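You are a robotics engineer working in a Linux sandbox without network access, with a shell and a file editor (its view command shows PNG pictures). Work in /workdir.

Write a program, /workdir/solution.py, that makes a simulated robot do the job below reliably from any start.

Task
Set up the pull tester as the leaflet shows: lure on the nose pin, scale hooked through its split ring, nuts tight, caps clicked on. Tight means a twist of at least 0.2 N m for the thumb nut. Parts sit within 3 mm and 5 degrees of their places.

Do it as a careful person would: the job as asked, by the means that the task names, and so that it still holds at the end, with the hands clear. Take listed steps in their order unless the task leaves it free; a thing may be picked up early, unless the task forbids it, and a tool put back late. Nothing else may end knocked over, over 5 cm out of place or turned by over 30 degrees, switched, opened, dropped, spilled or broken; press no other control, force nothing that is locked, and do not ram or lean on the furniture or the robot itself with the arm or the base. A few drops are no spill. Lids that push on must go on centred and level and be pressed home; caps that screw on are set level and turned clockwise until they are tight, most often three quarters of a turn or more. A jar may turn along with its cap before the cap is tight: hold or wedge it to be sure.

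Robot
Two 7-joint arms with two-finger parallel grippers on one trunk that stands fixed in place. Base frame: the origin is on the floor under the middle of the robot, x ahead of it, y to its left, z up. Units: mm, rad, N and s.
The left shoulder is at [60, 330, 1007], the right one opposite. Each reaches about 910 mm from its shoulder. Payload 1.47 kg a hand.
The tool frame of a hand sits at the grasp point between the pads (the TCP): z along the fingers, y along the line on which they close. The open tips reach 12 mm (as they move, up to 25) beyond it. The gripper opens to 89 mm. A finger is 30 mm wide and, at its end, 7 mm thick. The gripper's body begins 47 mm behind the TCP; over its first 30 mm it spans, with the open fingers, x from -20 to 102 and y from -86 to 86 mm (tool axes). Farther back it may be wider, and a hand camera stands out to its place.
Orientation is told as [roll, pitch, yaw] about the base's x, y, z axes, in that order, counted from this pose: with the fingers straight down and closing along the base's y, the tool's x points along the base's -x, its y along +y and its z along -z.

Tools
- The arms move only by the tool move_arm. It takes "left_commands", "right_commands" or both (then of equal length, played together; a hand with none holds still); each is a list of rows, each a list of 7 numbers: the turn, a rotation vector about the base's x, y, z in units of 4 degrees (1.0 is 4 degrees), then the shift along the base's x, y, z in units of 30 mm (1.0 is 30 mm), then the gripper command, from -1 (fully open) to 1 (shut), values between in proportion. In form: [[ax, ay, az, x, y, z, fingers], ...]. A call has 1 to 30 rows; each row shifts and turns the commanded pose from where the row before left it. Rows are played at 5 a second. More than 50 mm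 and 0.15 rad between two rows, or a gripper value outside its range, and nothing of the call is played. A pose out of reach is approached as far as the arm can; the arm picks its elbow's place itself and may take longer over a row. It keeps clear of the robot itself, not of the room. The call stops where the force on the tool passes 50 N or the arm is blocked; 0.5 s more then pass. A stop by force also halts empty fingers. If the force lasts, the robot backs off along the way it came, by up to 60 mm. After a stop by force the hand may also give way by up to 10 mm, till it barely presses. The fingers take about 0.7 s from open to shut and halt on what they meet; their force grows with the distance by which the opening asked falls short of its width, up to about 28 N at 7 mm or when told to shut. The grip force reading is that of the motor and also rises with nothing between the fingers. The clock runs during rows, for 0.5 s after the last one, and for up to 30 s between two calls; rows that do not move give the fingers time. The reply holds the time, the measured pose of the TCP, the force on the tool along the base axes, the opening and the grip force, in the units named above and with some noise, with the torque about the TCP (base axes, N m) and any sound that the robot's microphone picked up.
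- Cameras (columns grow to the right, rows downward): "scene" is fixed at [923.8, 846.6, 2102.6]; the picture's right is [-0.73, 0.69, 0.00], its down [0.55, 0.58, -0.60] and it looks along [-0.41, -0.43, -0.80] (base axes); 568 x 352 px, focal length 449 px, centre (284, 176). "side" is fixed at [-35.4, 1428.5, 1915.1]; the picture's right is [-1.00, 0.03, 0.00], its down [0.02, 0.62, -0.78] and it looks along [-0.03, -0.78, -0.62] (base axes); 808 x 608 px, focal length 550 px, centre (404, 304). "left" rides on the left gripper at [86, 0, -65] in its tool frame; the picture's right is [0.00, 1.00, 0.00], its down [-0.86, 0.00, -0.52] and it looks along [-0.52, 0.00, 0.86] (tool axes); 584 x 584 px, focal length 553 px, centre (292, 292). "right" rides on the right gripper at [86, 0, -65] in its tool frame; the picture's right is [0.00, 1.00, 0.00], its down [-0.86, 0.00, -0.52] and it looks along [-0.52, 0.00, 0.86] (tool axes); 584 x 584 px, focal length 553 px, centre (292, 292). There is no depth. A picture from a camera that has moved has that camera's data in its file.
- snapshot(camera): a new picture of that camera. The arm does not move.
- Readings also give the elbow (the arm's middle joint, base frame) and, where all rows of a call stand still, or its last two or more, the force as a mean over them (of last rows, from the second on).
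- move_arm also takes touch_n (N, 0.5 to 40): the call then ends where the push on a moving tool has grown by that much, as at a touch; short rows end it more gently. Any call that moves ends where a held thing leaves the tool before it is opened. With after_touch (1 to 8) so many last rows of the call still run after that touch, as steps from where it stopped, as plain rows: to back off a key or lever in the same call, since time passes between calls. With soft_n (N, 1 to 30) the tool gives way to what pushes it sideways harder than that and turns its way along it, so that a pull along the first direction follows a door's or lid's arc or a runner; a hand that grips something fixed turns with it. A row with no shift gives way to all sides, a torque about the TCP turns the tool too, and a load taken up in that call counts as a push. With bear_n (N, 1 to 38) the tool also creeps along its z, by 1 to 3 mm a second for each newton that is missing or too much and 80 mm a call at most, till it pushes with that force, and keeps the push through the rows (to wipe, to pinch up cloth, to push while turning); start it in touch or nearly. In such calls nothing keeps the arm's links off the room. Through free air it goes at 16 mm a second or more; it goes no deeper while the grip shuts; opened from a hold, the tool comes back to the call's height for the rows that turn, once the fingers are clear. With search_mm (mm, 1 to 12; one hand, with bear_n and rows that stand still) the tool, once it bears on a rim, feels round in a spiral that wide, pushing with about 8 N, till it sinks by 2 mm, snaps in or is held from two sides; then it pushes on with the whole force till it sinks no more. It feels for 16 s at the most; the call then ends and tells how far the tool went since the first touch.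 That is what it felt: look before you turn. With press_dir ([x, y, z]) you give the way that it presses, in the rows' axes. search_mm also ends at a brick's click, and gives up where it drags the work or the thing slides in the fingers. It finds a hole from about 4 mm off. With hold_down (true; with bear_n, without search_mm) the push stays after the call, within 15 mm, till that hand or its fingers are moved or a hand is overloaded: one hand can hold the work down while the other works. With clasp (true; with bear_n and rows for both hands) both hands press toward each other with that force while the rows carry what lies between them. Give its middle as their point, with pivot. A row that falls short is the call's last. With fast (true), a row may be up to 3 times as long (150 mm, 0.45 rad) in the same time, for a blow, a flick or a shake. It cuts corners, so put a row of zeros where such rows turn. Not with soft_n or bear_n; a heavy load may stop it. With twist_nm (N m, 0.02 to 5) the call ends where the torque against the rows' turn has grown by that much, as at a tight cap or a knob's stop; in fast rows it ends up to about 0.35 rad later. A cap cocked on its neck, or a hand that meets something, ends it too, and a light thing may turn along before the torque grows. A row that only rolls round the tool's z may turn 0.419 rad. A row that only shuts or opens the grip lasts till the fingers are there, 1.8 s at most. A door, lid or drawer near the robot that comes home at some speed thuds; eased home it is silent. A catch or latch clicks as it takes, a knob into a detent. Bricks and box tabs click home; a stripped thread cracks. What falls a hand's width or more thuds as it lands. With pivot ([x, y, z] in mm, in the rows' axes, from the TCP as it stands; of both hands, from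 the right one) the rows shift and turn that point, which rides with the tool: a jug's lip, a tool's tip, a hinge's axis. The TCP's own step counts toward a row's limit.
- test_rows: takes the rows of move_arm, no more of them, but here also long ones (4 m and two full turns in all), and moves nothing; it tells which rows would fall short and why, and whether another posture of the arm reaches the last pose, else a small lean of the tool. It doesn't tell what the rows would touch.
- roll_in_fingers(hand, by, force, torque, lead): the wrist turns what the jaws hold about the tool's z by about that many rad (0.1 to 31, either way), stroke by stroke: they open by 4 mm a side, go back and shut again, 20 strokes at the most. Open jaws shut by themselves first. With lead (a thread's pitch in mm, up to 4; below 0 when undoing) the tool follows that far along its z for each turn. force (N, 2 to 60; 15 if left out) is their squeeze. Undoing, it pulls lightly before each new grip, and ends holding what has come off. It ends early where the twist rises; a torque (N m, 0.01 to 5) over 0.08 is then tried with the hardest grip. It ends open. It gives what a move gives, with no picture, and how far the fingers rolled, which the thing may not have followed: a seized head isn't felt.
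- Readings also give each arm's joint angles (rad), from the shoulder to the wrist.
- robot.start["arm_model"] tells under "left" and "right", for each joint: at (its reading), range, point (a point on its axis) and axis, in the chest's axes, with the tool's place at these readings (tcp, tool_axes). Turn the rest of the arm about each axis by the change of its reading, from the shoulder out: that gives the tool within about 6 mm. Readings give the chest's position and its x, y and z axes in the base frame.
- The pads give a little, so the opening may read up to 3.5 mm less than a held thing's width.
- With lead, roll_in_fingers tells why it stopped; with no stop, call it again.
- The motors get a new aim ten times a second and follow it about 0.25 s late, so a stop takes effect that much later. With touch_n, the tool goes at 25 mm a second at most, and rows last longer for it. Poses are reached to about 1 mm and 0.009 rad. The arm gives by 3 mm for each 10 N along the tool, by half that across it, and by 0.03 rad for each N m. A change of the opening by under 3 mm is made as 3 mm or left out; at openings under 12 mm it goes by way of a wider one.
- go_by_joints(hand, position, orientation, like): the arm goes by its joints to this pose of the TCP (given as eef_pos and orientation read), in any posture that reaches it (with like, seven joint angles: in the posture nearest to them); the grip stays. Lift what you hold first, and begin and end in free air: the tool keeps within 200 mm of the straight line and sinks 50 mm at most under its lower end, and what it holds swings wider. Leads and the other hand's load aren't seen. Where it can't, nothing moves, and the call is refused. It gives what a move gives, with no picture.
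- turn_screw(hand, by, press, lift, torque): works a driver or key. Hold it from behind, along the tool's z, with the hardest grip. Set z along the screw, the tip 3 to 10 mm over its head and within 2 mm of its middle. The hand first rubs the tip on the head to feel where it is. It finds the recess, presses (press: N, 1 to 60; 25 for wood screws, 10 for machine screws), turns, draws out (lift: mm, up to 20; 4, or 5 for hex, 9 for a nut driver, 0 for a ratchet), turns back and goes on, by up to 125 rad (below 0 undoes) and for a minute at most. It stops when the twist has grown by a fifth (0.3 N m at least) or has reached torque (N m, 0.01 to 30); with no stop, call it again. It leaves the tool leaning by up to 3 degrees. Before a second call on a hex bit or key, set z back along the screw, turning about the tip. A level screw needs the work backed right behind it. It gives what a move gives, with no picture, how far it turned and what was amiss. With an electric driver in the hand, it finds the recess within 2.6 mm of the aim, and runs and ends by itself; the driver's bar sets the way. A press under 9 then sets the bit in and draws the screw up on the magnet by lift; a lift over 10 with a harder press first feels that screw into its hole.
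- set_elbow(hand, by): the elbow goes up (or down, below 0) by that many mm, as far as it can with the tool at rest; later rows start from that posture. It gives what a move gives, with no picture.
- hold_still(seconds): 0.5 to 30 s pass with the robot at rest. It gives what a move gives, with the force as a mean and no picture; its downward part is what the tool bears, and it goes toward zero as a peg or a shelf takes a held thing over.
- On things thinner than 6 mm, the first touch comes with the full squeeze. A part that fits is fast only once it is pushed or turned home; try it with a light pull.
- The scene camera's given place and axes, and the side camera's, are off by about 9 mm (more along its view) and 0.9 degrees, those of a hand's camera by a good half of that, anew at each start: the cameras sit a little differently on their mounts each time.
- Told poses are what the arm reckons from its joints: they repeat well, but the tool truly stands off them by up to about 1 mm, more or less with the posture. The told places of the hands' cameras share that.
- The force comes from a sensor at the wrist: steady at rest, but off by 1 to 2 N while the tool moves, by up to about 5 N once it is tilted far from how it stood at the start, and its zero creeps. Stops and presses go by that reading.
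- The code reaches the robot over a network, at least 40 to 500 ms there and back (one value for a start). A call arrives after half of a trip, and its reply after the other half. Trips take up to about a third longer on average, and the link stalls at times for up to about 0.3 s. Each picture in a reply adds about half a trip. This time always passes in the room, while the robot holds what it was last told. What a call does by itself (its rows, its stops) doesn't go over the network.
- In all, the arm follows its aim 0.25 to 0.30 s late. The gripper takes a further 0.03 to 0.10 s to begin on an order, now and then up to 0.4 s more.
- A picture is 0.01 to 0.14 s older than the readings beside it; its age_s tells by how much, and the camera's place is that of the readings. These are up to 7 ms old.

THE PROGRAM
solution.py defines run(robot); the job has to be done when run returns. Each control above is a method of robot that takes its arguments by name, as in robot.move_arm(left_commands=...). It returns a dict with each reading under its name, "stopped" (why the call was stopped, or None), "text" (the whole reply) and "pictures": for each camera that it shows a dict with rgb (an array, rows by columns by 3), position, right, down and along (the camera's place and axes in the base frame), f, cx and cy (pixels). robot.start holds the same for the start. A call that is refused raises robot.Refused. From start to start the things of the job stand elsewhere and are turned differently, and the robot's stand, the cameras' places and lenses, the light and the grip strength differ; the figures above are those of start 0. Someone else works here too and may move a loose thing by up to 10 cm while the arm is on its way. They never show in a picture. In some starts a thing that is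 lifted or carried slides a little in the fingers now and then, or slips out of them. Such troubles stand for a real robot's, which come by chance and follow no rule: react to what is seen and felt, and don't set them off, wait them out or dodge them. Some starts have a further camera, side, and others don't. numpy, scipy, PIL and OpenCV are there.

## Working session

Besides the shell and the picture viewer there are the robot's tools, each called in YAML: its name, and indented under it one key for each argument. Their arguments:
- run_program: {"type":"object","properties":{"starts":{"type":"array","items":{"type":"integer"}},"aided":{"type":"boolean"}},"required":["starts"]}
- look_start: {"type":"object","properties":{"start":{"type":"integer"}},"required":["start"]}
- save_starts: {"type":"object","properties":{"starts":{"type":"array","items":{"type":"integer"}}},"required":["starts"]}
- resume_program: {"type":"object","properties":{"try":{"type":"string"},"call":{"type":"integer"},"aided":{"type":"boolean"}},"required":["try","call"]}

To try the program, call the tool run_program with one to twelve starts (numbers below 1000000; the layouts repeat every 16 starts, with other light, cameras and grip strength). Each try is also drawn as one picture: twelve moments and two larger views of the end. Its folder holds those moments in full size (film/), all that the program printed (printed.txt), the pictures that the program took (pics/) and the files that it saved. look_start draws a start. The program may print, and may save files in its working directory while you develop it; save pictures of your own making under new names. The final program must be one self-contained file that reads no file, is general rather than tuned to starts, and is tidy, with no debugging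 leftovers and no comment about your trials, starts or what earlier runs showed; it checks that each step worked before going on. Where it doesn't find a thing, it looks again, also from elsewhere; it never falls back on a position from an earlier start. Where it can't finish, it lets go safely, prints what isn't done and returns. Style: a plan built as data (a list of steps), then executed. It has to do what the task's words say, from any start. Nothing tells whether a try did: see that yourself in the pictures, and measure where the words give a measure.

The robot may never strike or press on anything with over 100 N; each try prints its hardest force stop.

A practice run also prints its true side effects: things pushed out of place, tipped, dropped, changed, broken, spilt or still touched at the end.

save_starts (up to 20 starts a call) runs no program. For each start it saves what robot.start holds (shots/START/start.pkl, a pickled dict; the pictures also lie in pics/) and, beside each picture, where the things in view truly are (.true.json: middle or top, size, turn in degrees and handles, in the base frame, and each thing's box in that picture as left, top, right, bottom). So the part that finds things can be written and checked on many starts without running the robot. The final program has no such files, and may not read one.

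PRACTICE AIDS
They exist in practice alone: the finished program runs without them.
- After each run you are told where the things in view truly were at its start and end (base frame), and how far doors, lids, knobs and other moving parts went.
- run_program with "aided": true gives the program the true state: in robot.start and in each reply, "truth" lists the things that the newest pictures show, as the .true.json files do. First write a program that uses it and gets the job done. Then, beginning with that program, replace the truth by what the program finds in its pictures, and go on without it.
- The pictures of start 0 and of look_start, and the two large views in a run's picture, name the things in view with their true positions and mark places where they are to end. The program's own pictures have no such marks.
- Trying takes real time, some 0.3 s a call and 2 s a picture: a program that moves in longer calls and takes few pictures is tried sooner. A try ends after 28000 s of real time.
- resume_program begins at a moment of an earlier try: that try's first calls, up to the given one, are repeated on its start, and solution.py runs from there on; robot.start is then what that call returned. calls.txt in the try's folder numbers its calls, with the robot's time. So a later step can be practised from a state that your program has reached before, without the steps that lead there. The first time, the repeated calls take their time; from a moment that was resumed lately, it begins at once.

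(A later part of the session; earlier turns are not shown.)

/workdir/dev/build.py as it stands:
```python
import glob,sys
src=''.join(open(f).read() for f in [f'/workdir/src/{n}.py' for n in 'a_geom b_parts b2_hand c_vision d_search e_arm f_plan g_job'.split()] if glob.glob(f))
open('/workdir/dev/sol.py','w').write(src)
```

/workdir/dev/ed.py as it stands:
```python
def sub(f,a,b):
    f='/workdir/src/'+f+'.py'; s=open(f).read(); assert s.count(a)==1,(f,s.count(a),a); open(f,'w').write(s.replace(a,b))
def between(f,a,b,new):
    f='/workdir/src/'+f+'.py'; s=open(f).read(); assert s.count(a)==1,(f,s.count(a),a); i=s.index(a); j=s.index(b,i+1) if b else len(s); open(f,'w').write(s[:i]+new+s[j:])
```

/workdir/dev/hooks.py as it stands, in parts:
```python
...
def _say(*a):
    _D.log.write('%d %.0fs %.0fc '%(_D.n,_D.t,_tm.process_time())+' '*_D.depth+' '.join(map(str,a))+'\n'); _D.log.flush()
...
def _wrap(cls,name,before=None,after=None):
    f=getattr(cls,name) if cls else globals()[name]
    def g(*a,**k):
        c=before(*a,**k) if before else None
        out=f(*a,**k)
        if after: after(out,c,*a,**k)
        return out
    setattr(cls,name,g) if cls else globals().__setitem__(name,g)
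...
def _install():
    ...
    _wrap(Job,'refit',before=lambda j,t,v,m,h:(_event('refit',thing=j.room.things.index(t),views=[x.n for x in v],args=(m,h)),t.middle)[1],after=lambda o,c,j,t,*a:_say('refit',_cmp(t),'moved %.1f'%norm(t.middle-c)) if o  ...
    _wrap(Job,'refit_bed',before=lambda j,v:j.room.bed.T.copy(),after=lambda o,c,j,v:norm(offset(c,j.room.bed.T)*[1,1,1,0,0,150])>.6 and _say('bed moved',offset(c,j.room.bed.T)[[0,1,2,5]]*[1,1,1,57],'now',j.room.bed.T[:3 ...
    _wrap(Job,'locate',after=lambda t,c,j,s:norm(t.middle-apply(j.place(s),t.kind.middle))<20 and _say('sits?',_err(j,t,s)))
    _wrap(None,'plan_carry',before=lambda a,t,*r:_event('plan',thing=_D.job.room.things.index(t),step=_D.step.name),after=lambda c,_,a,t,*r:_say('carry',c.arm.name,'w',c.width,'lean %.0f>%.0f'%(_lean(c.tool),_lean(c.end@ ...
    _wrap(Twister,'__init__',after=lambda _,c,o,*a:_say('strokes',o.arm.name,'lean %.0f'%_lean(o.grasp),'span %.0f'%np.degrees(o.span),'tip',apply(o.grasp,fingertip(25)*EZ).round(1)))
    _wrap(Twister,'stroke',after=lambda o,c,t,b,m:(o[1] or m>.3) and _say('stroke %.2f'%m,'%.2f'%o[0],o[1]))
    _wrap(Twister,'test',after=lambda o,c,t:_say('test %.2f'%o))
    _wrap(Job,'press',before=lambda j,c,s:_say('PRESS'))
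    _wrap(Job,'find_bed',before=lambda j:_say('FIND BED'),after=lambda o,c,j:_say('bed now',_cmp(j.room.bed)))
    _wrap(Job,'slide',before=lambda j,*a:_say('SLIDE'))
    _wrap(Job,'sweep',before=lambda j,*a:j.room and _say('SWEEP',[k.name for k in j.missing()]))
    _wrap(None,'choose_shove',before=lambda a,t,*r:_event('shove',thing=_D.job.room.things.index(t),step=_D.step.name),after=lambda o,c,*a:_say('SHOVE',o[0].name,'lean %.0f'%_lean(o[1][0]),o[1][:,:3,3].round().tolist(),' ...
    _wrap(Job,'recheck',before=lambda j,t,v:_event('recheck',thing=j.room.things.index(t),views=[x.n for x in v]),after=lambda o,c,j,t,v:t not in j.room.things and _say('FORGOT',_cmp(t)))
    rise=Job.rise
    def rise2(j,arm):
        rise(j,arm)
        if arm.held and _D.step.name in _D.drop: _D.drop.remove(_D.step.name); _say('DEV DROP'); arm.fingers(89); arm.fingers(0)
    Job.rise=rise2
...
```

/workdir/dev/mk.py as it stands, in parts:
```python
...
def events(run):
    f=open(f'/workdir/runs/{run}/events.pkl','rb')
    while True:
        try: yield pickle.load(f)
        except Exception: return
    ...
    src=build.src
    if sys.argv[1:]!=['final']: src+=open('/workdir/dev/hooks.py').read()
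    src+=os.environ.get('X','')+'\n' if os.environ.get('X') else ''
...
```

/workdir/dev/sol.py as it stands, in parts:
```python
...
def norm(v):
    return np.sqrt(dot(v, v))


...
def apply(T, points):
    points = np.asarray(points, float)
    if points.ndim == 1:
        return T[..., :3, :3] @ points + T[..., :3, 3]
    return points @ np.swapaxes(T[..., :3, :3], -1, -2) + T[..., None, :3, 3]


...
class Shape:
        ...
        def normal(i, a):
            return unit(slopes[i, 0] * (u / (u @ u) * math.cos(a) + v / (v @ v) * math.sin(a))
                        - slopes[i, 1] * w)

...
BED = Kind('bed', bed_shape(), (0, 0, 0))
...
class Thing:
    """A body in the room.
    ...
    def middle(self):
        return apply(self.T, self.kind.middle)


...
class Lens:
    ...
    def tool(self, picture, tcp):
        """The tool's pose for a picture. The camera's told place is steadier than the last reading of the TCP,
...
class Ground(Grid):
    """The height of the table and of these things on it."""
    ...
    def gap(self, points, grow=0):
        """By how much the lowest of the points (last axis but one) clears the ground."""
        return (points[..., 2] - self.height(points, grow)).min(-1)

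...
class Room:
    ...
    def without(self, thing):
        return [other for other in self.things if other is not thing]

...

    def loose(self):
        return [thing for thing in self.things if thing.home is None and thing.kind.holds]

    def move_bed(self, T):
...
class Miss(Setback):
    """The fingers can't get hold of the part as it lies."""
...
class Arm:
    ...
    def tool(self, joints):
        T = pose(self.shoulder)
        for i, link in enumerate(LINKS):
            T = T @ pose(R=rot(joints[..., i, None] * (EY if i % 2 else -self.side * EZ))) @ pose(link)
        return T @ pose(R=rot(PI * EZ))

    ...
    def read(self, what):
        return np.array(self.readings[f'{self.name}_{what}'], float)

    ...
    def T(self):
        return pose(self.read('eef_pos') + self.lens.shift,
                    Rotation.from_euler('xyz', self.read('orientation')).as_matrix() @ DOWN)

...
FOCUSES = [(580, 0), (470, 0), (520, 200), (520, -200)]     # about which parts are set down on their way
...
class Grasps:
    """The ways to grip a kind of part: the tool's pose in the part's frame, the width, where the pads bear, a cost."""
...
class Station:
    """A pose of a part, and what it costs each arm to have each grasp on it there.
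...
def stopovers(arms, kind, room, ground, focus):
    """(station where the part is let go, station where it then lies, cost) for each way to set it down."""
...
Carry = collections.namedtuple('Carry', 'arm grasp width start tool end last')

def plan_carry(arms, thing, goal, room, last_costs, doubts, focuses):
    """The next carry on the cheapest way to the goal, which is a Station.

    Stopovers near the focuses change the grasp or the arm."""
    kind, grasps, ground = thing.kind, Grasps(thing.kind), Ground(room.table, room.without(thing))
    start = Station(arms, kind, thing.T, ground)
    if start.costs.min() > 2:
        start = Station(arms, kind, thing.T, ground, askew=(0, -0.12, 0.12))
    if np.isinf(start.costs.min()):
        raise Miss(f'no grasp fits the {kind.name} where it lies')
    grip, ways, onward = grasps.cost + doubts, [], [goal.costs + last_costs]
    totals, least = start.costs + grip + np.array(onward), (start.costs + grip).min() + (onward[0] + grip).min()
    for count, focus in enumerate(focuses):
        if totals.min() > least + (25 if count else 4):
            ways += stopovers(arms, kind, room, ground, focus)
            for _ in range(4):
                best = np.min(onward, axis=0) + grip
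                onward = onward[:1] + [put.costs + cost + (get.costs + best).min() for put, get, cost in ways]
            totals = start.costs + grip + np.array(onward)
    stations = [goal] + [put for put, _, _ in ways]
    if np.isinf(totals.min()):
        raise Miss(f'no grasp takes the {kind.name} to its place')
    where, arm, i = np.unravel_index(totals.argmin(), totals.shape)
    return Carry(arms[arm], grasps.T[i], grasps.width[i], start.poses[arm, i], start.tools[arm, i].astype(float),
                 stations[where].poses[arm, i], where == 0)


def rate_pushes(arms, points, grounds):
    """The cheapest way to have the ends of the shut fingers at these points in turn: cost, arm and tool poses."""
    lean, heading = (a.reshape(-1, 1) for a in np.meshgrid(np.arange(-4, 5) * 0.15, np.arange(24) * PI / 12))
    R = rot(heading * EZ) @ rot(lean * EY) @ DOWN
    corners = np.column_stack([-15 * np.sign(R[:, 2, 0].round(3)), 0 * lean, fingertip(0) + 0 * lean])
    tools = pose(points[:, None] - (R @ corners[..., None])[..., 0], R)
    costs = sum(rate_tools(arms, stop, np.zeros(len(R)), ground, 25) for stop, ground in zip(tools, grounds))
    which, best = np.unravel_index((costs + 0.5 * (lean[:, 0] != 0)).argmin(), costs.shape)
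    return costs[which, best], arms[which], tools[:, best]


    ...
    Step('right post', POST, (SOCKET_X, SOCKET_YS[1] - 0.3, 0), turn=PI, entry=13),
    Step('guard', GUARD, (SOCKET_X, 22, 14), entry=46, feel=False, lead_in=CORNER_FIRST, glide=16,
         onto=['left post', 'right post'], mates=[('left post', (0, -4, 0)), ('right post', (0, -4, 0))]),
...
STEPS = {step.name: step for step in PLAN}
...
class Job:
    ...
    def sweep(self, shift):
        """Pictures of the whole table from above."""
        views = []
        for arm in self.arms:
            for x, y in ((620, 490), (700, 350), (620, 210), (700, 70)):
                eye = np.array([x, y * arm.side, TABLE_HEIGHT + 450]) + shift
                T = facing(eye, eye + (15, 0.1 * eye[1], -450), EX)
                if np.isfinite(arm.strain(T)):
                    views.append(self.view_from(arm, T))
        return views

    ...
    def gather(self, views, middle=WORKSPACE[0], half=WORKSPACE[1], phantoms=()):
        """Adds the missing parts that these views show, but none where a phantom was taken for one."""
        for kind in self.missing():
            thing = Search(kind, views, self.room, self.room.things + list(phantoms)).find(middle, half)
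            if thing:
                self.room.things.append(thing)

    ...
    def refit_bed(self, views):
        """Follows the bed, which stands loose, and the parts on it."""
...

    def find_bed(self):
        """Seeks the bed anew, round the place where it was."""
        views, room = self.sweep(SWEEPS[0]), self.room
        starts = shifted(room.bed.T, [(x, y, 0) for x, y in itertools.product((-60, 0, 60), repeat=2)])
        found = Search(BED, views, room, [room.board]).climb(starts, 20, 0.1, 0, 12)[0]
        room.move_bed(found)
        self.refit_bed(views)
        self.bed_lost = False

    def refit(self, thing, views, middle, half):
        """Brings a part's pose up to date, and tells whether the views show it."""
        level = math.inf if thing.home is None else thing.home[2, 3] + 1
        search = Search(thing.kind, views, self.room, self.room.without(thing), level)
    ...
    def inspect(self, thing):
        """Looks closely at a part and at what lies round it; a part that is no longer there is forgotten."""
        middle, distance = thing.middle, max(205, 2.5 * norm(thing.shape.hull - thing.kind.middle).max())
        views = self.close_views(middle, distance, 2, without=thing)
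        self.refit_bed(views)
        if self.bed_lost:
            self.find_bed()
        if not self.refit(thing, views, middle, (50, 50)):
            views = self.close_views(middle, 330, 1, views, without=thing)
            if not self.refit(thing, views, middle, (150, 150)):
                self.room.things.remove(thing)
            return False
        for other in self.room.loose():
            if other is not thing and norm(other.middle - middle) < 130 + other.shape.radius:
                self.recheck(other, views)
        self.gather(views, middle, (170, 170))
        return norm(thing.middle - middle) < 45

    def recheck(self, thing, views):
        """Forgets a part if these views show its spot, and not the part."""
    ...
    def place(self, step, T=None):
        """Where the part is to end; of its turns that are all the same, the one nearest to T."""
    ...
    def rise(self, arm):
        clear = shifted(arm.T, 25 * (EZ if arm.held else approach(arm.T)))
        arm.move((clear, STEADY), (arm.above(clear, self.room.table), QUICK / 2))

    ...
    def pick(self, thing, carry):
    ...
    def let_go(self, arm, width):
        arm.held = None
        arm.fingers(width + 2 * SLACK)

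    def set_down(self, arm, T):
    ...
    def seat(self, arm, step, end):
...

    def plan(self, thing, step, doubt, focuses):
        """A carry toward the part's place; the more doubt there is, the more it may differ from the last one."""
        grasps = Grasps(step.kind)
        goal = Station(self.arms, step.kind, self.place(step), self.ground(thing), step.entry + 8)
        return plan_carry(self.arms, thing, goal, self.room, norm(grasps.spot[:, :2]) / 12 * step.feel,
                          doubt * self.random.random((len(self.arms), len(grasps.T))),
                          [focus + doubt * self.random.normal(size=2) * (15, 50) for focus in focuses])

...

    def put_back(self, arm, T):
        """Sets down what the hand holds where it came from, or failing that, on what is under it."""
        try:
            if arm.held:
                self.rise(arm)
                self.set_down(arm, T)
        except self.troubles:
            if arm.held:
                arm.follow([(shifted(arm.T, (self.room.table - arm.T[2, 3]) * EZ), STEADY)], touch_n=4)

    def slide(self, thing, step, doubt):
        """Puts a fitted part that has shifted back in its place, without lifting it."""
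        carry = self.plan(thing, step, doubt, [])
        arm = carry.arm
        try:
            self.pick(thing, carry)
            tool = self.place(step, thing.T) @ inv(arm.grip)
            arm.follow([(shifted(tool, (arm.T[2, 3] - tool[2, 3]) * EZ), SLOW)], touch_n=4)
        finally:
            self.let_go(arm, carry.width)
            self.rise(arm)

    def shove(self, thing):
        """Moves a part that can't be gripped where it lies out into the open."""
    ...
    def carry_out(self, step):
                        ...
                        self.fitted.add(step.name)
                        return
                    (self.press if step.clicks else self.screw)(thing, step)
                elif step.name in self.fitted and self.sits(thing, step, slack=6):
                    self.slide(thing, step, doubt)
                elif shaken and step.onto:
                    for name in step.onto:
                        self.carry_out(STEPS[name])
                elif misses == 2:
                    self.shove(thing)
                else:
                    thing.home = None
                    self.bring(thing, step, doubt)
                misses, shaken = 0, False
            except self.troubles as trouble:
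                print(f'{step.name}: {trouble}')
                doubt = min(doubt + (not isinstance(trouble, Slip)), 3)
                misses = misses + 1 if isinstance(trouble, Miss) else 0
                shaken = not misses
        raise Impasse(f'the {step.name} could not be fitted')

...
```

View /tmp/o.png

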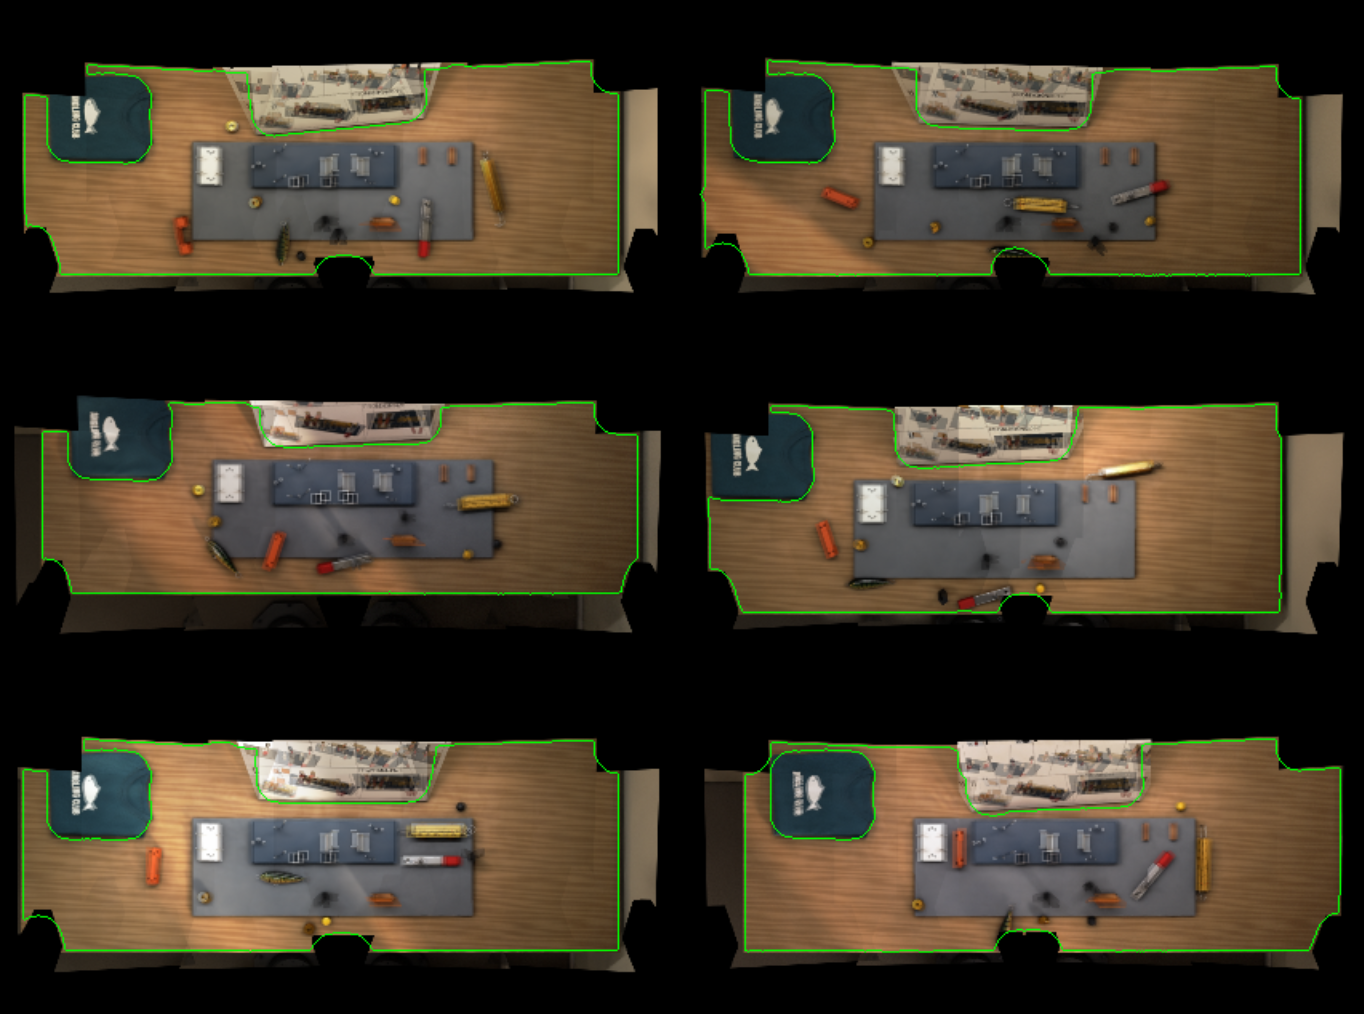

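```bash
cd /workdir/dev; cat ed.py; python3 - <<'EOF'
from ed import *
sub('g_job','''((620, 490), (700, 350), (620, 210), (700, 70)):''','''((620, 490), (700, 350), (620, 210), (700, 70), (560, 60)):''')
sub('g_job','''    def find_bed(self):
        """Seeks the bed anew, round the place where it was."""
''','''    def find_bed(self, but):
        """Seeks the bed anew, round the place where it was, and also the loose parts but one."""
''')
sub('g_job','''        self.refit_bed(views)
        self.bed_lost = False
''','''        self.refit_bed(views)
        self.bed_lost = False
        for other in room.loose(but):
            self.recheck(other, views)
        self.gather(views)
''')
sub('g_job','''            self.find_bed()
''','''            self.find_bed(thing)
''')
sub('g_job','''        for other in self.room.loose():
            if other is not thing and norm(other.middle - middle) < 130 + other.shape.radius:
''','''        for other in self.room.loose(thing):
            if norm(other.middle - middle) < 130 + other.shape.radius:
''')
sub('d_search','''    def loose(self):
        return [thing for thing in self.things if thing.home is None and thing.kind.holds]
''','''    def loose(self, but=None):
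        return [thing for thing in self.without(but) if thing.home is None and thing.kind.holds]
''')
EOF
cd ..; grep -n "SETBACK" -B12 -A6 runs/020_start80/mylog.txt | cut -c1-220 | head -90
```

```text
def sub(f,a,b):
    f='/workdir/src/'+f+'.py'; s=open(f).read(); assert s.count(a)==1,(f,s.count(a),a); open(f,'w').write(s.replace(a,b))
def between(f,a,b,new):
    f='/workdir/src/'+f+'.py'; s=open(f).read(); assert s.count(a)==1,(f,s.count(a),a); i=s.index(a); j=s.index(b,i+1) if b else len(s); open(f,'w').write(s[:i]+new+s[j:])
22-86 175s 56c  refit cradle at [754.3 100.1 772.1] tilt 0.3 /0 err [0.3 0.1 0.1] dyaw 0 moved 0.4
23-86 175s 56c  sits? off [-0.7  0.1 -0.4] [-0.  -0.3 -0.6]
24-86 175s 56c  ===== lure
25-92 184s 59c  refit lure at [575.3 291.7 758.3] tilt 2.7 /0 err [-0.7  0.7 -0.7] dyaw -1 moved 0.5
26-92 184s 60c  carry left w 27.6 lean -11>-10 tip [ 0.  23.1 -0.3] last
27-104 211s 61c  load slid [ 0.4 -0.4  0.2] [-3.  -0.   1.4] off [-0.1  0.6 16.6] [ 0.3 -3.2 -0.4]
28-108 218s 61c  load slid [2.5 0.3 0.1] [-3.6  8.8  0.9] off [-3.3  4.1  2.6] [ 8.7 -4.7 -0.8]
29-110 220s 62c  load slid [-0.8 -0.5 -0.6] [ 0.9 -1.5  0.4] off [-4.3  3.6 16.4] [ 7.  -3.7 -1.2]
30-110 220s 62c  bed moved [-0.4   0.41 -0.08 -0.13] now [754.26  -7.49 763.94]
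31-114 227s 62c  load slid [-0.   0.1 -0.1] [ 1.7 -0.1 -0.8] off [-6.3  2.3  3.2] [2.4 0.3 0.1]
32-116 229s 63c  load slid [-0.   0.1  0. ] [-2.5  0.   1. ] off [-6.9  2.3 16.1] [ 2.6 -2.4 -0.3]
33-118 231s 63c  load slid [-0.  -0.   0.1] [ 0.1 -0.  -0. ] off [-6.7  2.4 16.3] [ 2.5 -2.4 -0.3]
34:119 233s 63c  SETBACK the lure does not go into its place
35-124 244s 64c  load slid [-0.1  0.   0.1] [ 1.7 -0.1 -0.7] off [-170.4  190.6   -7.6] [  1.3   4.2 -49.1]
36-134 259s 65c  FIND BED
37-134 259s 65c  SWEEP []
38-160 295s 71c  bed moved [ 0.16 -8.49 -0.47  0.21] now [754.6   -7.16 763.61]
39-160 295s 71c  bed now bed at [754.6  -7.2 781.6] tilt 0.0 /0 err [-0.4 -0.2 -0.4] dyaw -0
40-160 295s 71c  refit lure at [573.6 290.9 758.7] tilt 0.9 /0 err [-0.4 -0.1 -0.3] dyaw -0 moved 2.5
41-160 295s 72c  carry left w 27.6 lean -10>-10 tip [ 0.  23.1 -0.3] last
42-174 326s 74c  load slid [ 0.2 -0.2 -0.1] [-0.2 -0.1 -0.2] off [-1.1  0.5 16.8] [-0.2 -0.2  0.5]
43-174 326s 74c  bed moved [-0.3  -0.69  0.45 -0.08] now [754.3   -7.85 764.06]
44-178 332s 74c  load slid [ 0.1 -0.  -0.3] [ 2.8 -0.1 -0.7] off [ 0.6  0.1 -0.2] [-0.3  3.1  0.2]
45-187 348s 78c  bed moved [-0.04  0.86  0.   -0.13] now [754.45  -6.96 764.04]
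46-187 348s 79c  refit lure at [755.4  95.8 784.6] tilt 0.6 /0 err [-0.6 -0.2 -0.4] dyaw 0 moved 0.9
47-187 348s 79c  sits? off [ 0.5 -1.6 -0.5] [-0.5 -0.3  0.6]
48-187 348s 79c  ===== bridge
49-193 357s 80c  bed moved [-0.06 -0.74  0.05  0.05] now [754.38  -7.7  764.09]
50-193 357s 81c  refit bridge at [594.6 164.8 762.9] tilt 0.1 /0 err [-0.4 -0.2 -0.1] dyaw -1 moved 0.5
51-193 357s 83c  carry left w 21.8 lean 10>10 tip [-0.   0.  22.1] last
52-201 376s 83c    > stopped in row 8 (left hand): the held thing left the tool; the commanded pose is now the measured one
53:201 376s 83c  SETBACK the bridge slipped out of the fingers
54-210 388s 85c  refit bridge at [594.1 165.2 763.3] tilt 0.0 /0 err [ 0.1 -0.8  0.3] dyaw -0 moved 68.4
55-216 396s 88c  refit bridge at [594.  165.4 763. ] tilt 0.0 /0 err [ 0.  -0.6  0. ] dyaw -0 moved 0.3
56-216 396s 88c   ===== lure
57-222 405s 90c   bed moved [ 0.2   0.57 -0.02 -0.04] now [754.59  -7.13 764.07]
58-222 405s 90c   refit lure at [755.5  95.6 784.5] tilt 0.6 /0 err [-0.5 -0.4 -0.5] dyaw 0 moved 0.1
59-222 405s 91c   sits? off [ 0.5 -1.6 -0.6] [-0.4  0.5  0.6]
--
99-536 1040s 137c  load slid [ 0.1 -0.  -0.2] [-0.2  0.4  0.1] off [-0.   0.2 29.4] [-0.  -0.4 -0.3]
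100-536 1040s 137c  bed moved [ 0.55  0.74 -0.2  -0.26] now [754.49  -6.26 763.88]
101-540 1046s 137c  load slid [ 0.2 -0.1 -0.2] [-0.1  0.   0.1] off [ 0.8 -0.4  6.4] [ 0.   0.  -0.1]
102-542 1049s 138c  load slid [ 0.1 -0.  -0.1] [-0.  0.  0.] off [-0.3  0.3 30.3] [0.1 0.2 0. ]
103-546 1055s 138c  load slid [-0.  -0.  -0.1] [ 0.  -0.2  0.1] off [0.5 0.3 0.9] [ 0.1 -0.1 -0.1]
104-555 1068s 140c  bed moved [-0.82 -0.57  0.17  0.74] now [754.26  -7.1  764.21]
105-555 1068s 142c  refit lever at [ 728. -137.  785.] tilt 0.8 /0 err [-0. -0. -0.] dyaw 0 moved 1.1
106-555 1068s 143c  sits? off [-0.5  0.7 -0.3] [-0.6  0.5 -0.7]
107-555 1068s 143c  ===== pivot cap
108-562 1081s 145c  refit pivot cap at [ 608.6 -389.9  747.9] tilt 0.0 /0 err [-0.4  0.1 -0.1] dyaw 0 moved 0.8
109-562 1081s 147c  carry right w 19 lean 10>10 tip [10.   0.   7.8] last
110-572 1106s 148c    > stopped (right hand): the held thing left the tool; the commanded pose is now the measured one
111:572 1106s 148c  SETBACK the pivot cap slipped out of the fingers
112-581 1118s 151c  LOST pivot cap [ 777. -148.  864.]
113-584 1125s 157c  refit pivot cap at [ 772.4 -239.9  758.7] tilt 88.8 /90 err [-0.6 -0.9 -0.3] dyaw 0 moved 139.9
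114-590 1140s 159c  bed moved [-0.55  1.62 -0.33  0.03] now [753.67  -5.54 763.93]
115-590 1140s 161c  refit pivot cap at [ 772.4 -239.3  759.2] tilt 89.0 /90 err [-0.6 -0.3  0.2] dyaw 0 moved 0.8
116:590 1140s 163c  SETBACK no grasp fits the pivot cap where it lies
117-596 1151s 167c  refit pivot cap at [ 772.5 -239.3  759.3] tilt 89.4 /90 err [-0.5 -0.3  0.3] dyaw 0 moved 0.1
118:596 1151s 168c  SETBACK no grasp fits the pivot cap where it lies
119-602 1164s 173c  refit pivot cap at [ 772.5 -239.3  759.3] tilt 89.2 /90 err [-0.5 -0.3  0.3] dyaw 0 moved 0.1
120-602 1164s 177c  SHOVE right lean 26 [[775.0, -273.0, 791.0], [775.0, -239.0, 791.0]] 
121-616 1198s 179c  bed moved [ 0.85 -0.39 -0.01 -0.1 ] now [754.25  -6.19 764.06]
122-616 1198s 183c  refit pivot cap at [ 775.2 -217.   759.5] tilt 90.0 /88 err [-0.8 -1.   0.5] dyaw 0 moved 22.5
123-616 1198s 200c  carry right w 19 lean -20>44 tip [-1.7  0.  11.7] via [538.  92. 744.] tilt 26
124-620 1230s 201c  confirm True [ 0.1  0.5 -0.5]
```

```bash
cd /workdir; grep -n "SETBACK the guard" -B16 -A22 runs/020_start88/mylog.txt | cut -c1-200 | head -70;  grep -n "SETBACK the fingers" -B6 -A8 runs/020_start84/mylog.txt | cut -c1-200 | head -40
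```

```text
154-660 1115s 185c  load slid [-0.2 -0.   0.2] [ 0.1  0.  -0. ] off [-0.1  0.2 -0.6] [-0.3 -0.2 -0.1]
155-669 1126s 190c  refit post at [671.3  28.9 793.3] tilt 0.1 /0 err [ 0.3  0.9 -0.7] dyaw 0 moved 0.4
156-669 1126s 190c  sits? off [ 0.3  0.2 -0.3] [ 0.  -0.  -0.1]
157-669 1126s 190c  ===== guard
158-675 1135s 191c  bed moved [ 0.05  0.93 -0.07 -0.  ] now [706.86  45.12 763.49]
159-675 1135s 191c  refit guard at [ 571.1 -104.1  780.5] tilt 0.3 /0 err [ 0.1 -0.1 -0.5] dyaw 0 moved 0.4
160-675 1135s 193c  carry left w 3.7 lean 0>-0 tip [ 0. -0. 38.] last
161-689 1160s 194c  load slid [0.3 0.2 0.1] [ 0.1  0.  -0.6] off [ 0.1  0.2 53.2] [-0.1  0.2  0.9]
162-689 1160s 194c  bed moved [-0.18 -0.85  0.03  0.  ] now [706.69  44.27 763.52]
163-693 1168s 195c  load slid [ 0.   0.1 -0. ] [-0.1  0.   0.1] off [-0.1  0.4 20.2] [-0.2 -0.5 -0.1]
164-695 1171s 195c  load slid [-0.4 -0.1  0. ] [0.1 0.  0. ] off [-0.8 -0.2 54.1] [-0.2 -0.3 -0.1]
165-699 1179s 195c  load slid [ 0.1 -0.   0. ] [0.  0.1 0. ] off [ 1.2  0.  20.1] [ 0.2 -0.1  0.3]
166-701 1182s 196c  load slid [-0.2 -0.2 -0. ] [ 0.3 -0.1  0.1] off [ 1.  -1.1 53.6] [-0.2  0.2  0.1]
167-705 1190s 196c  load slid [ 0.1  0.1 -0. ] [-0.2  0.1 -0. ] off [ 0.1  0.2 20.3] [ 0.1 -0.2  0. ]
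168-707 1192s 197c  load slid [-0.1 -0.1 -0. ] [ 0.1 -0.1  0. ] off [-0.4 -0.2 53.6] [ 0.  -0.  -0.1]
169-711 1201s 198c  load slid [ 0.1  0.  -0. ] [-0.1  0.1 -0. ] off [ 0.5 -0.7 20.4] [0.3 0.1 0. ]
170:712 1204s 198c  SETBACK the guard does not go into its place
171-714 1209s 198c    > stopped (left hand): the held thing left the tool; the commanded pose is now the measured one
172:714 1209s 198c  SETBACK the guard slipped out of the fingers
173-724 1221s 200c  bed moved [ 0.37 -0.8   0.2  -0.31] now [707.02  43.45 763.71]
174-724 1221s 200c  FIND BED
175-724 1221s 200c  SWEEP []
176-750 1250s 207c  bed moved [  0.97 -11.43  -0.12   0.18] now [706.72  44.16 763.42]
177-750 1250s 207c  bed now bed at [706.7  44.2 781.4] tilt 0.0 /0 err [ 0.7  0.2 -0.6] dyaw 0
178-750 1250s 208c  refit guard at [525.6 -89.2 752.1] tilt 72.8 /74 err [ 0.6 -0.2  0.1] dyaw 0 moved 153.0
179-757 1262s 210c  bed moved [1.19 0.   0.08 0.15] now [707.91  44.17 763.5 ]
180-757 1262s 211c  refit guard at [524.8 -89.1 750.4] tilt 73.3 /74 err [-0.2 -0.1 -1.6] dyaw 0 moved 1.9
181-757 1262s 211c   ===== left post
182-763 1270s 212c   bed moved [-0.65 -0.2   0.1  -0.07] now [707.26  43.96 763.6 ]
183-763 1270s 215c   refit post at [670.9 102.3 793.3] tilt 0.0 /0 err [ 0.9  0.3 -0.7] dyaw -1 moved 0.1
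184-763 1270s 215c   sits? off [ 0.  -0.7 -0.3] [ 0.   0.  -1.4]
185-763 1270s 215c   ===== right post
186-769 1278s 219c   refit post at [670.9  29.  793.5] tilt 0.0 /0 err [ 0.9 -0.  -0.5] dyaw -0 moved 0.8
187-769 1278s 219c   sits? off [-0.3  0.7 -0.2] [-0.   0.  -0.5]
188-776 1289s 222c  refit guard at [525.2 -89.1 751.6] tilt 72.8 /74 err [ 0.2 -0.1 -0.4] dyaw 0 moved 1.3
189-776 1289s 223c  carry right w 68.8 lean 43>-30 tip [ 8.8  0.  49.3] last
190-781 1303s 223c  confirm True [-1.5  0.  -0.5]
191-790 1317s 224c  load slid [ 0.1 -0.1  0.2] [-0.3  0.4  0.1] off [ 0.3 -0.3 54.2] [-0.2 -0.4 -0.1]
192-795 1327s 225c  load slid [-0.2 -0.   0.2] [0.1 0.  0.1] off [ 0.9 -0.2 -0.5] [-0.   0.2 -0.5]
193-804 1339s 227c  bed moved [-0.61  0.38  0.15  0.04] now [706.42  44.35 763.62]
194-804 1339s 230c  refit guard at [670.3  65.3 808.4] tilt 0.5 /0 err [ 0.3  0.3 -0.6] dyaw -0 moved 1.3
21-87 154s 65c  refit cradle at [704.9 200.8 772.5] tilt 0.2 /0 err [0.9 0.8 0.5] dyaw -0 moved 0.3
22-87 154s 65c  sits? off [-0.5  0.2 -0.4] [-0.2  0.  -0.3]
23-87 154s 65c  ===== lure
24-95 166s 68c  refit lure at [512.6 381.2 748.8] tilt 9.0 /16 err [-0.4  0.2 -1.2] dyaw -0 BAD moved 1.2
25-95 166s 68c  carry left w 27.6 lean 9>-0 tip [ 0.  23.  -0.2] last
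26-100 180s 69c  confirm True [-0.1  0.1  0.8]
27:104 188s 69c  SETBACK the fingers did not close on the lure
28-114 200s 71c  refit lure at [509.9 382.2 749.1] tilt 1.2 /0 err [-0.1  0.2  0.1] dyaw 0 moved 2.2
29-114 200s 71c  carry left w 27.6 lean -8>0 tip [ 0.  23.  -0.2] last
30-127 227s 72c  load slid [ 0.  -0.7  1.3] [ 1.3 -0.5 -1.6] off [ 0.5  0.1 15.7] [ 0.6 -1.5  1.6]
31-131 232s 73c  load slid [0.  0.  0.2] [ 1.6 -0.1 -0. ] off [0.9 0.2 0.1] [ 0.4 -1.6  0. ]
32-141 243s 75c  refit lure at [704.2 198.3 784.8] tilt 1.6 /0 err [ 0.2  0.3 -0.2] dyaw -0 moved 2.0
33-141 243s 75c  sits? off [-1.   0.5 -0.2] [ 0.5 -1.5  0. ]
34-141 243s 75c  ===== bridge
35-149 254s 77c  refit bridge at [621.2 485.2 753.1] tilt 0.0 /0 err [0.2 0.2 0.1] dyaw -0 moved 0.4
```

```bash
cd /workdir; for d in runs/016_* runs/018_* runs/020_*; do echo "$d: $(awk '/===== guard/{f=1} f&&/load slid/{print}' $d/mylog.txt | sed 's/.*off \[\([^]]*\)\].*/\1/' | awk '{printf "%s ", $3}') $(awk '/===== guard/{f=1} f&&/carry/{print $5,$7,$9}' $d/mylog.txt | tr '\n' ';')"; done; sed -n '/^69[0-9] /p' runs/020_start88/mycalls.txt | cut -c1-330
```

```text
runs/016_start49: 54.7 -0.8  left 3.7 -20>-20;
runs/016_start50: 54.5 0.4  left 3.7 -10>-10;
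runs/016_start51: 54.2 -1.1  left 3.7 30>30;
runs/016_start52: 55.7 0.  left 3.7 -0>-0;
runs/016_start57: 53.9 -0.7  left 3.7 -0>-0;
runs/016_start59:  
runs/016_start60: 54.9 -0.9  left 3.7 10>10;
runs/016_start62: 54. -0.  left 3.7 0>0;
runs/018_start64:  
runs/018_start66: 53.7 0.4  left 3.7 10>10;left 28 40>40;
runs/018_start68:  
runs/018_start69:  
runs/018_start70:  right 3.7 0>-0;
runs/018_start71: 54.8 -0.7  left 3.7 0>-0;
runs/018_start72:  
runs/018_start74:  
runs/018_start75:  
runs/018_start77:  
runs/018_start78: 54.2 0.4  left 3.7 -0>0;
runs/018_start79: 55.2 -0.  left 3.7 10>10;
runs/020_start80: 53.4 -0.6  left 68.8 20>20;
runs/020_start84: 54.4 0.2  left 3.7 -0>-0;
runs/020_start85: 53.9 -0.3  left 3.7 0>0;
runs/020_start88: 53.2 20.2 54.1 20.1 53.6 20.3 53.6 20.4 54.2 -0.5  left 3.7 0>-0;right 68.8 43>-30;
runs/020_start89: 54.7 0.4  left 3.7 -0>-0;
runs/020_start90: -12.4 53.3 0.2  right 3.7 0>-0;right 68.8 50>-50;right 3.7 0>-0;
runs/020_start91:  
runs/020_start93: 55.2 -0.  right 3.7 0>0;
690 1161.4 mo l n1 {'touch_n': 6} [670.9, 65.9, 891.7] [0.002, 0.007, -1.574] F[0.7, -0.3, -0.4] M[0.04, 0.08, 0.01] w4.0 25.4 
691 1167.3 mo l n30 {'touch_n': 4} [670.2, 66.1, 860.8] [0.009, -0.004, -1.572] F[0.4, 0.1, 0.6] M[0.06, 0.04, 0.0] w4.0 24.9 stopped in row 26 (left hand): the force on the tool changed by as much as was asked; the commanded pose now lies on the row's line, as far along as the tool got
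692 1168.1 mo l n1  [670.2, 66.1, 860.8] [0.009, -0.004, -1.572] F[0.6, -0.2, 0.7] M[0.1, 0.06, 0.0] w4.0 25.6 
694 1170.7 mo l n7  [669.7, 66.0, 894.7] [0.009, -0.006, -1.572] F[0.4, -0.3, -0.4] M[0.04, 0.04, 0.0] w4.0 26.0 
696 1172.7 mo l n1 {'touch_n': 6} [672.3, 65.0, 890.9] [0.0, -0.003, -1.573] F[0.3, -0.7, -0.5] M[0.09, 0.05, 0.01] w4.0 25.8 
697 1178.5 mo l n30 {'touch_n': 4} [671.8, 65.8, 860.7] [0.007, -0.002, -1.564] F[0.5, -0.2, -0.1] M[0.12, 0.07, 0.0] w4.0 25.9 stopped in row 26 (left hand): the force on the tool changed by as much as was asked; the commanded pose now lies on the row's line, as far along as the tool got
698 1179.3 mo l n1  [671.7, 65.6, 860.7] [0.007, 0.0, -1.564] F[0.6, 0.9, 0.1] M[0.18, 0.04, 0.01] w4.0 26.3 
```

```bash
cd /workdir/dev; python3 - <<'EOF'
from ed import *
sub('g_job','glide=16,','glide=24,')
between('f_plan','def plan_carry(','def rate_pushes','''def plan_carry(arms, thing, goals, room, last_costs, doubts, focuses):
    """The next carry on the cheapest way to one of the goals, which are Stations.

    Stopovers near the focuses change the grasp or the arm."""
    kind, grasps, ground = thing.kind, Grasps(thing.kind), Ground(room.table, room.without(thing))
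    start = Station(arms, kind, thing.T, ground)
    if start.costs.min() > 2:
        start = Station(arms, kind, thing.T, ground, askew=(0, -0.12, 0.12))
    if np.isinf(start.costs.min()):
        raise Miss(f'no grasp fits the {kind.name} where it lies')
    grip, ways, onward = grasps.cost + doubts, [], [goal.costs + last_costs for goal in goals]
    totals, least = start.costs + grip + np.array(onward), (start.costs + grip).min() + np.min(onward + grip[None])
    for count, focus in enumerate(focuses):
        if totals.min() > least + (25 if count else 4):
            ways += stopovers(arms, kind, room, ground, focus)
            for _ in range(4):
                best = np.min(onward, axis=0) + grip
                onward[len(goals):] = [put.costs + cost + (get.costs + best).min() for put, get, cost in ways]
            totals = start.costs + grip + np.array(onward)
    stations = goals + [put for put, _, _ in ways]
    if np.isinf(totals.min()):
        raise Miss(f'no grasp takes the {kind.name} to its place')
    where, arm, i = np.unravel_index(totals.argmin(), totals.shape)
    return Carry(arms[arm], grasps.T[i], grasps.width[i], start.poses[arm, i], start.tools[arm, i].astype(float),
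                 stations[where].poses[arm, i], where < len(goals))


''')
between('g_job','    def plan(self, thing, step, doubt, focuses):','    def put_back(','''    def station(self, thing, step):
        return Station(self.arms, step.kind, self.place(step), self.ground(thing), step.entry + 8)

    def plan(self, thing, goals, centred, doubt, focuses=()):
        """A carry toward one of the goals; the more doubt there is, the more it may differ from the last one."""
        grasps = Grasps(thing.kind)
        return plan_carry(self.arms, thing, goals, self.room, norm(grasps.spot[:, :2]) / 12 * centred,
                          doubt * self.random.random((len(self.arms), len(grasps.T))),
                          [focus + doubt * self.random.normal(size=2) * (15, 50) for focus in focuses])

    def carry(self, thing, carry, step=None):
        """Picks the part up, and seats it as the step says or else sets it down."""
        arm, arm.snapped = carry.arm, False
        try:
            self.pick(thing, carry)
            self.rise(arm)
            if step:
                self.seat(arm, step, carry.end)
            else:
                self.set_down(arm, carry.end)
        except self.troubles:
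            self.put_back(arm, carry.start)
            raise
        finally:
            self.let_go(arm, carry.width)
            self.rise(arm)
            thing.caught = bool(step) and step.clicks and arm.snapped

    def bring(self, thing, step, doubt):
        """Carries the part to its place, or to the next stopover on the way there."""
        carry = self.plan(thing, [self.station(thing, step)], step.feel, doubt, FOCUSES)
        self.carry(thing, carry, step if carry.last else None)

    def obstacle(self, thing, step):
        """The loose part, if there is one, that leaves no room at this one's place for it or for the hand."""
        there, others = Thing(step.kind, self.place(step)), self.room.loose(thing)
        near = [other for other in others if Ground(self.room.table, [other]).gap(apply(there.T, there.shape.cloud), 3) < 1]
        if not near and np.isinf(self.station(thing, step).costs.min()):
            near = [other for other in others if norm(other.middle - there.middle) < 150]
        return min(near, key=lambda other: norm(other.middle - there.middle), default=None)

    def put_aside(self, thing, step, doubt):
        """Carries a part that is in the way of this step to an empty spot."""
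        ground = Ground(self.room.table, self.room.things + [Thing(step.kind, self.place(step))])
        goals = [put for focus in FOCUSES[2:] for put, _, _ in stopovers(self.arms, thing.kind, self.room, ground, focus)]
        self.carry(thing, self.plan(thing, goals, False, doubt))

''')
sub('g_job','''        carry = self.plan(thing, step, doubt, [])
''','''        carry = self.plan(thing, [self.station(thing, step)], step.feel, doubt)
''')
sub('g_job','''                elif misses == 2:
                    self.shove(thing)
                else:
                    thing.home = None
                    self.bring(thing, step, doubt)
''','''                else:
                    thing.home, obstacle = None, self.obstacle(thing, step)
                    if obstacle and not self.inspect(obstacle):
                        continue
                    if misses == 2:
                        self.shove(obstacle or thing)
                    elif obstacle:
                        self.put_aside(obstacle, step, doubt)
                    else:
                        self.bring(thing, step, doubt)
''')
EOF
python3 - <<'EOF'
s=open('/workdir/dev/hooks.py').read()
s=s.replace("before=lambda j:_say('FIND BED'),after=lambda o,c,j:_say(","before=lambda j,*a:_say('FIND BED'),after=lambda o,c,j,*a:_say(")
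s=s.replace("    _wrap(Job,'slide'","    _wrap(Job,'obstacle',after=lambda o,c,j,*a:o and _say('OBSTACLE',o.kind.name,o.middle.round()))\n    _wrap(Job,'slide'")
open('/workdir/dev/hooks.py','w').write(s)
EOF
grep -n "plan(\|plan_carry" *.py | grep -v "^sol.py\|hooks" | cut -c1-200; cd ..; python3 dev/build.py; grep -n "=====" runs/020_start91/mylog.txt | head -12
```

```text
mc.py:13:            try: c=j.plan(t,step,0,FOCUSES[:1]); log.append('w%.0f%s'%(c.width,'L' if c.last else '')); break
t8.py:18:            try: arm,G,w,A,TT,B,last=plan_carry(arms,th,goal,room,0,0)
15:54 91s 47c  ===== cradle
24:87 174s 54c  ===== lure
33:121 235s 60c  ===== bridge
41:154 295s 72c   ===== lure
52:191 363s 87c  ===== far nut
69:288 563s 101c  ===== near nut
84:389 768s 116c  ===== lever
```

```bash
cd /workdir/dev; python3 - <<'EOF'
from ed import *
between('g_job','    def obstacle(self, thing, step):','    def put_back(','''    def obstacle(self, thing, step):
        """The loose part, if there is one, that leaves no room at this one's place for it or for the hand."""
        there = Thing(step.kind, self.place(step))
        cloud, distance = apply(there.T, there.shape.cloud), lambda other: norm(other.middle - there.middle)
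        near = sorted((other for other in self.room.loose(thing) if distance(other) < 200), key=distance)
        under = [other for other in near if Ground(self.room.table, [other]).gap(cloud, 3) < 1]
        if under or near and np.isinf(self.station(thing, step).costs.min()):
            return (under or near)[0]
        return None

    def put_aside(self, thing, step, doubt):
        """Carries a part that is in the way of this step to an empty spot."""
        ground = Ground(self.room.table, self.room.things + [Thing(step.kind, self.place(step))])
        ways = [way for focus in FOCUSES[2:] for way in stopovers(self.arms, thing.kind, self.room, ground, focus)]
        if not ways:
            raise Miss(f'there is no empty spot for the {thing.kind.name}')
        self.carry(thing, self.plan(thing, [put for put, get, _ in ways if put is get], False, doubt))

''')
EOF
cd ..; python3 dev/build.py; ./dev/x 500 <<'EOF'
r=Run('020_start91',700)
e=[e for e in r.E if e['what']=='plan' and e['step']=='lever'][0]
j=r.job(e); th=j.room.things[e['thing']]
t=time.time(); o=j.obstacle(th,STEPS['lever']); print(o and (o.kind.name,o.middle),time.time()-t)
def carry(thing,c,step=None): print(c.arm.name,c.width,c.tool[:3,2],c.end.round(2),c.last)
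j.carry=carry
j.put_aside(o,STEPS['lever'],0); print(time.time()-t)
# any false obstacles in the other runs?
for run in ['020_start80','020_start84','020_start85','020_start88','020_start89','020_start90','020_start93','018_start66','018_start71','018_start78','018_start79']:
    out=[]
    for e in mk.events(run):
        if e['what']=='plan':
            j=r.job(e); th=j.room.things[e['thing']]
            o=j.obstacle(th,STEPS[e['step']])
            if o: out.append((e['state']['n'],e['step'],o.kind.name,o.middle.round().tolist()))
    print(run,out,flush=True)
EOF
```

```text
('scale', array([613.68, -46.49, 760.71])) 0.08603596687316895
left 28 [-0.01 -0.06 -1.  ] [[  1.     0.     0.   580.  ]
 [  0.     1.     0.   200.  ]
 [  0.     0.     1.   757.59]
 [  0.     0.     0.     1.  ]] True
18.636899709701538
020_start80 []
020_start84 []
020_start85 []
020_start88 []
020_start89 [(978, 'left post', 'pivot cap', [672.0, 119.0, 765.0])]
020_start90 []
020_start93 []
018_start66 []
018_start71 []
018_start78 []
018_start79 []
```

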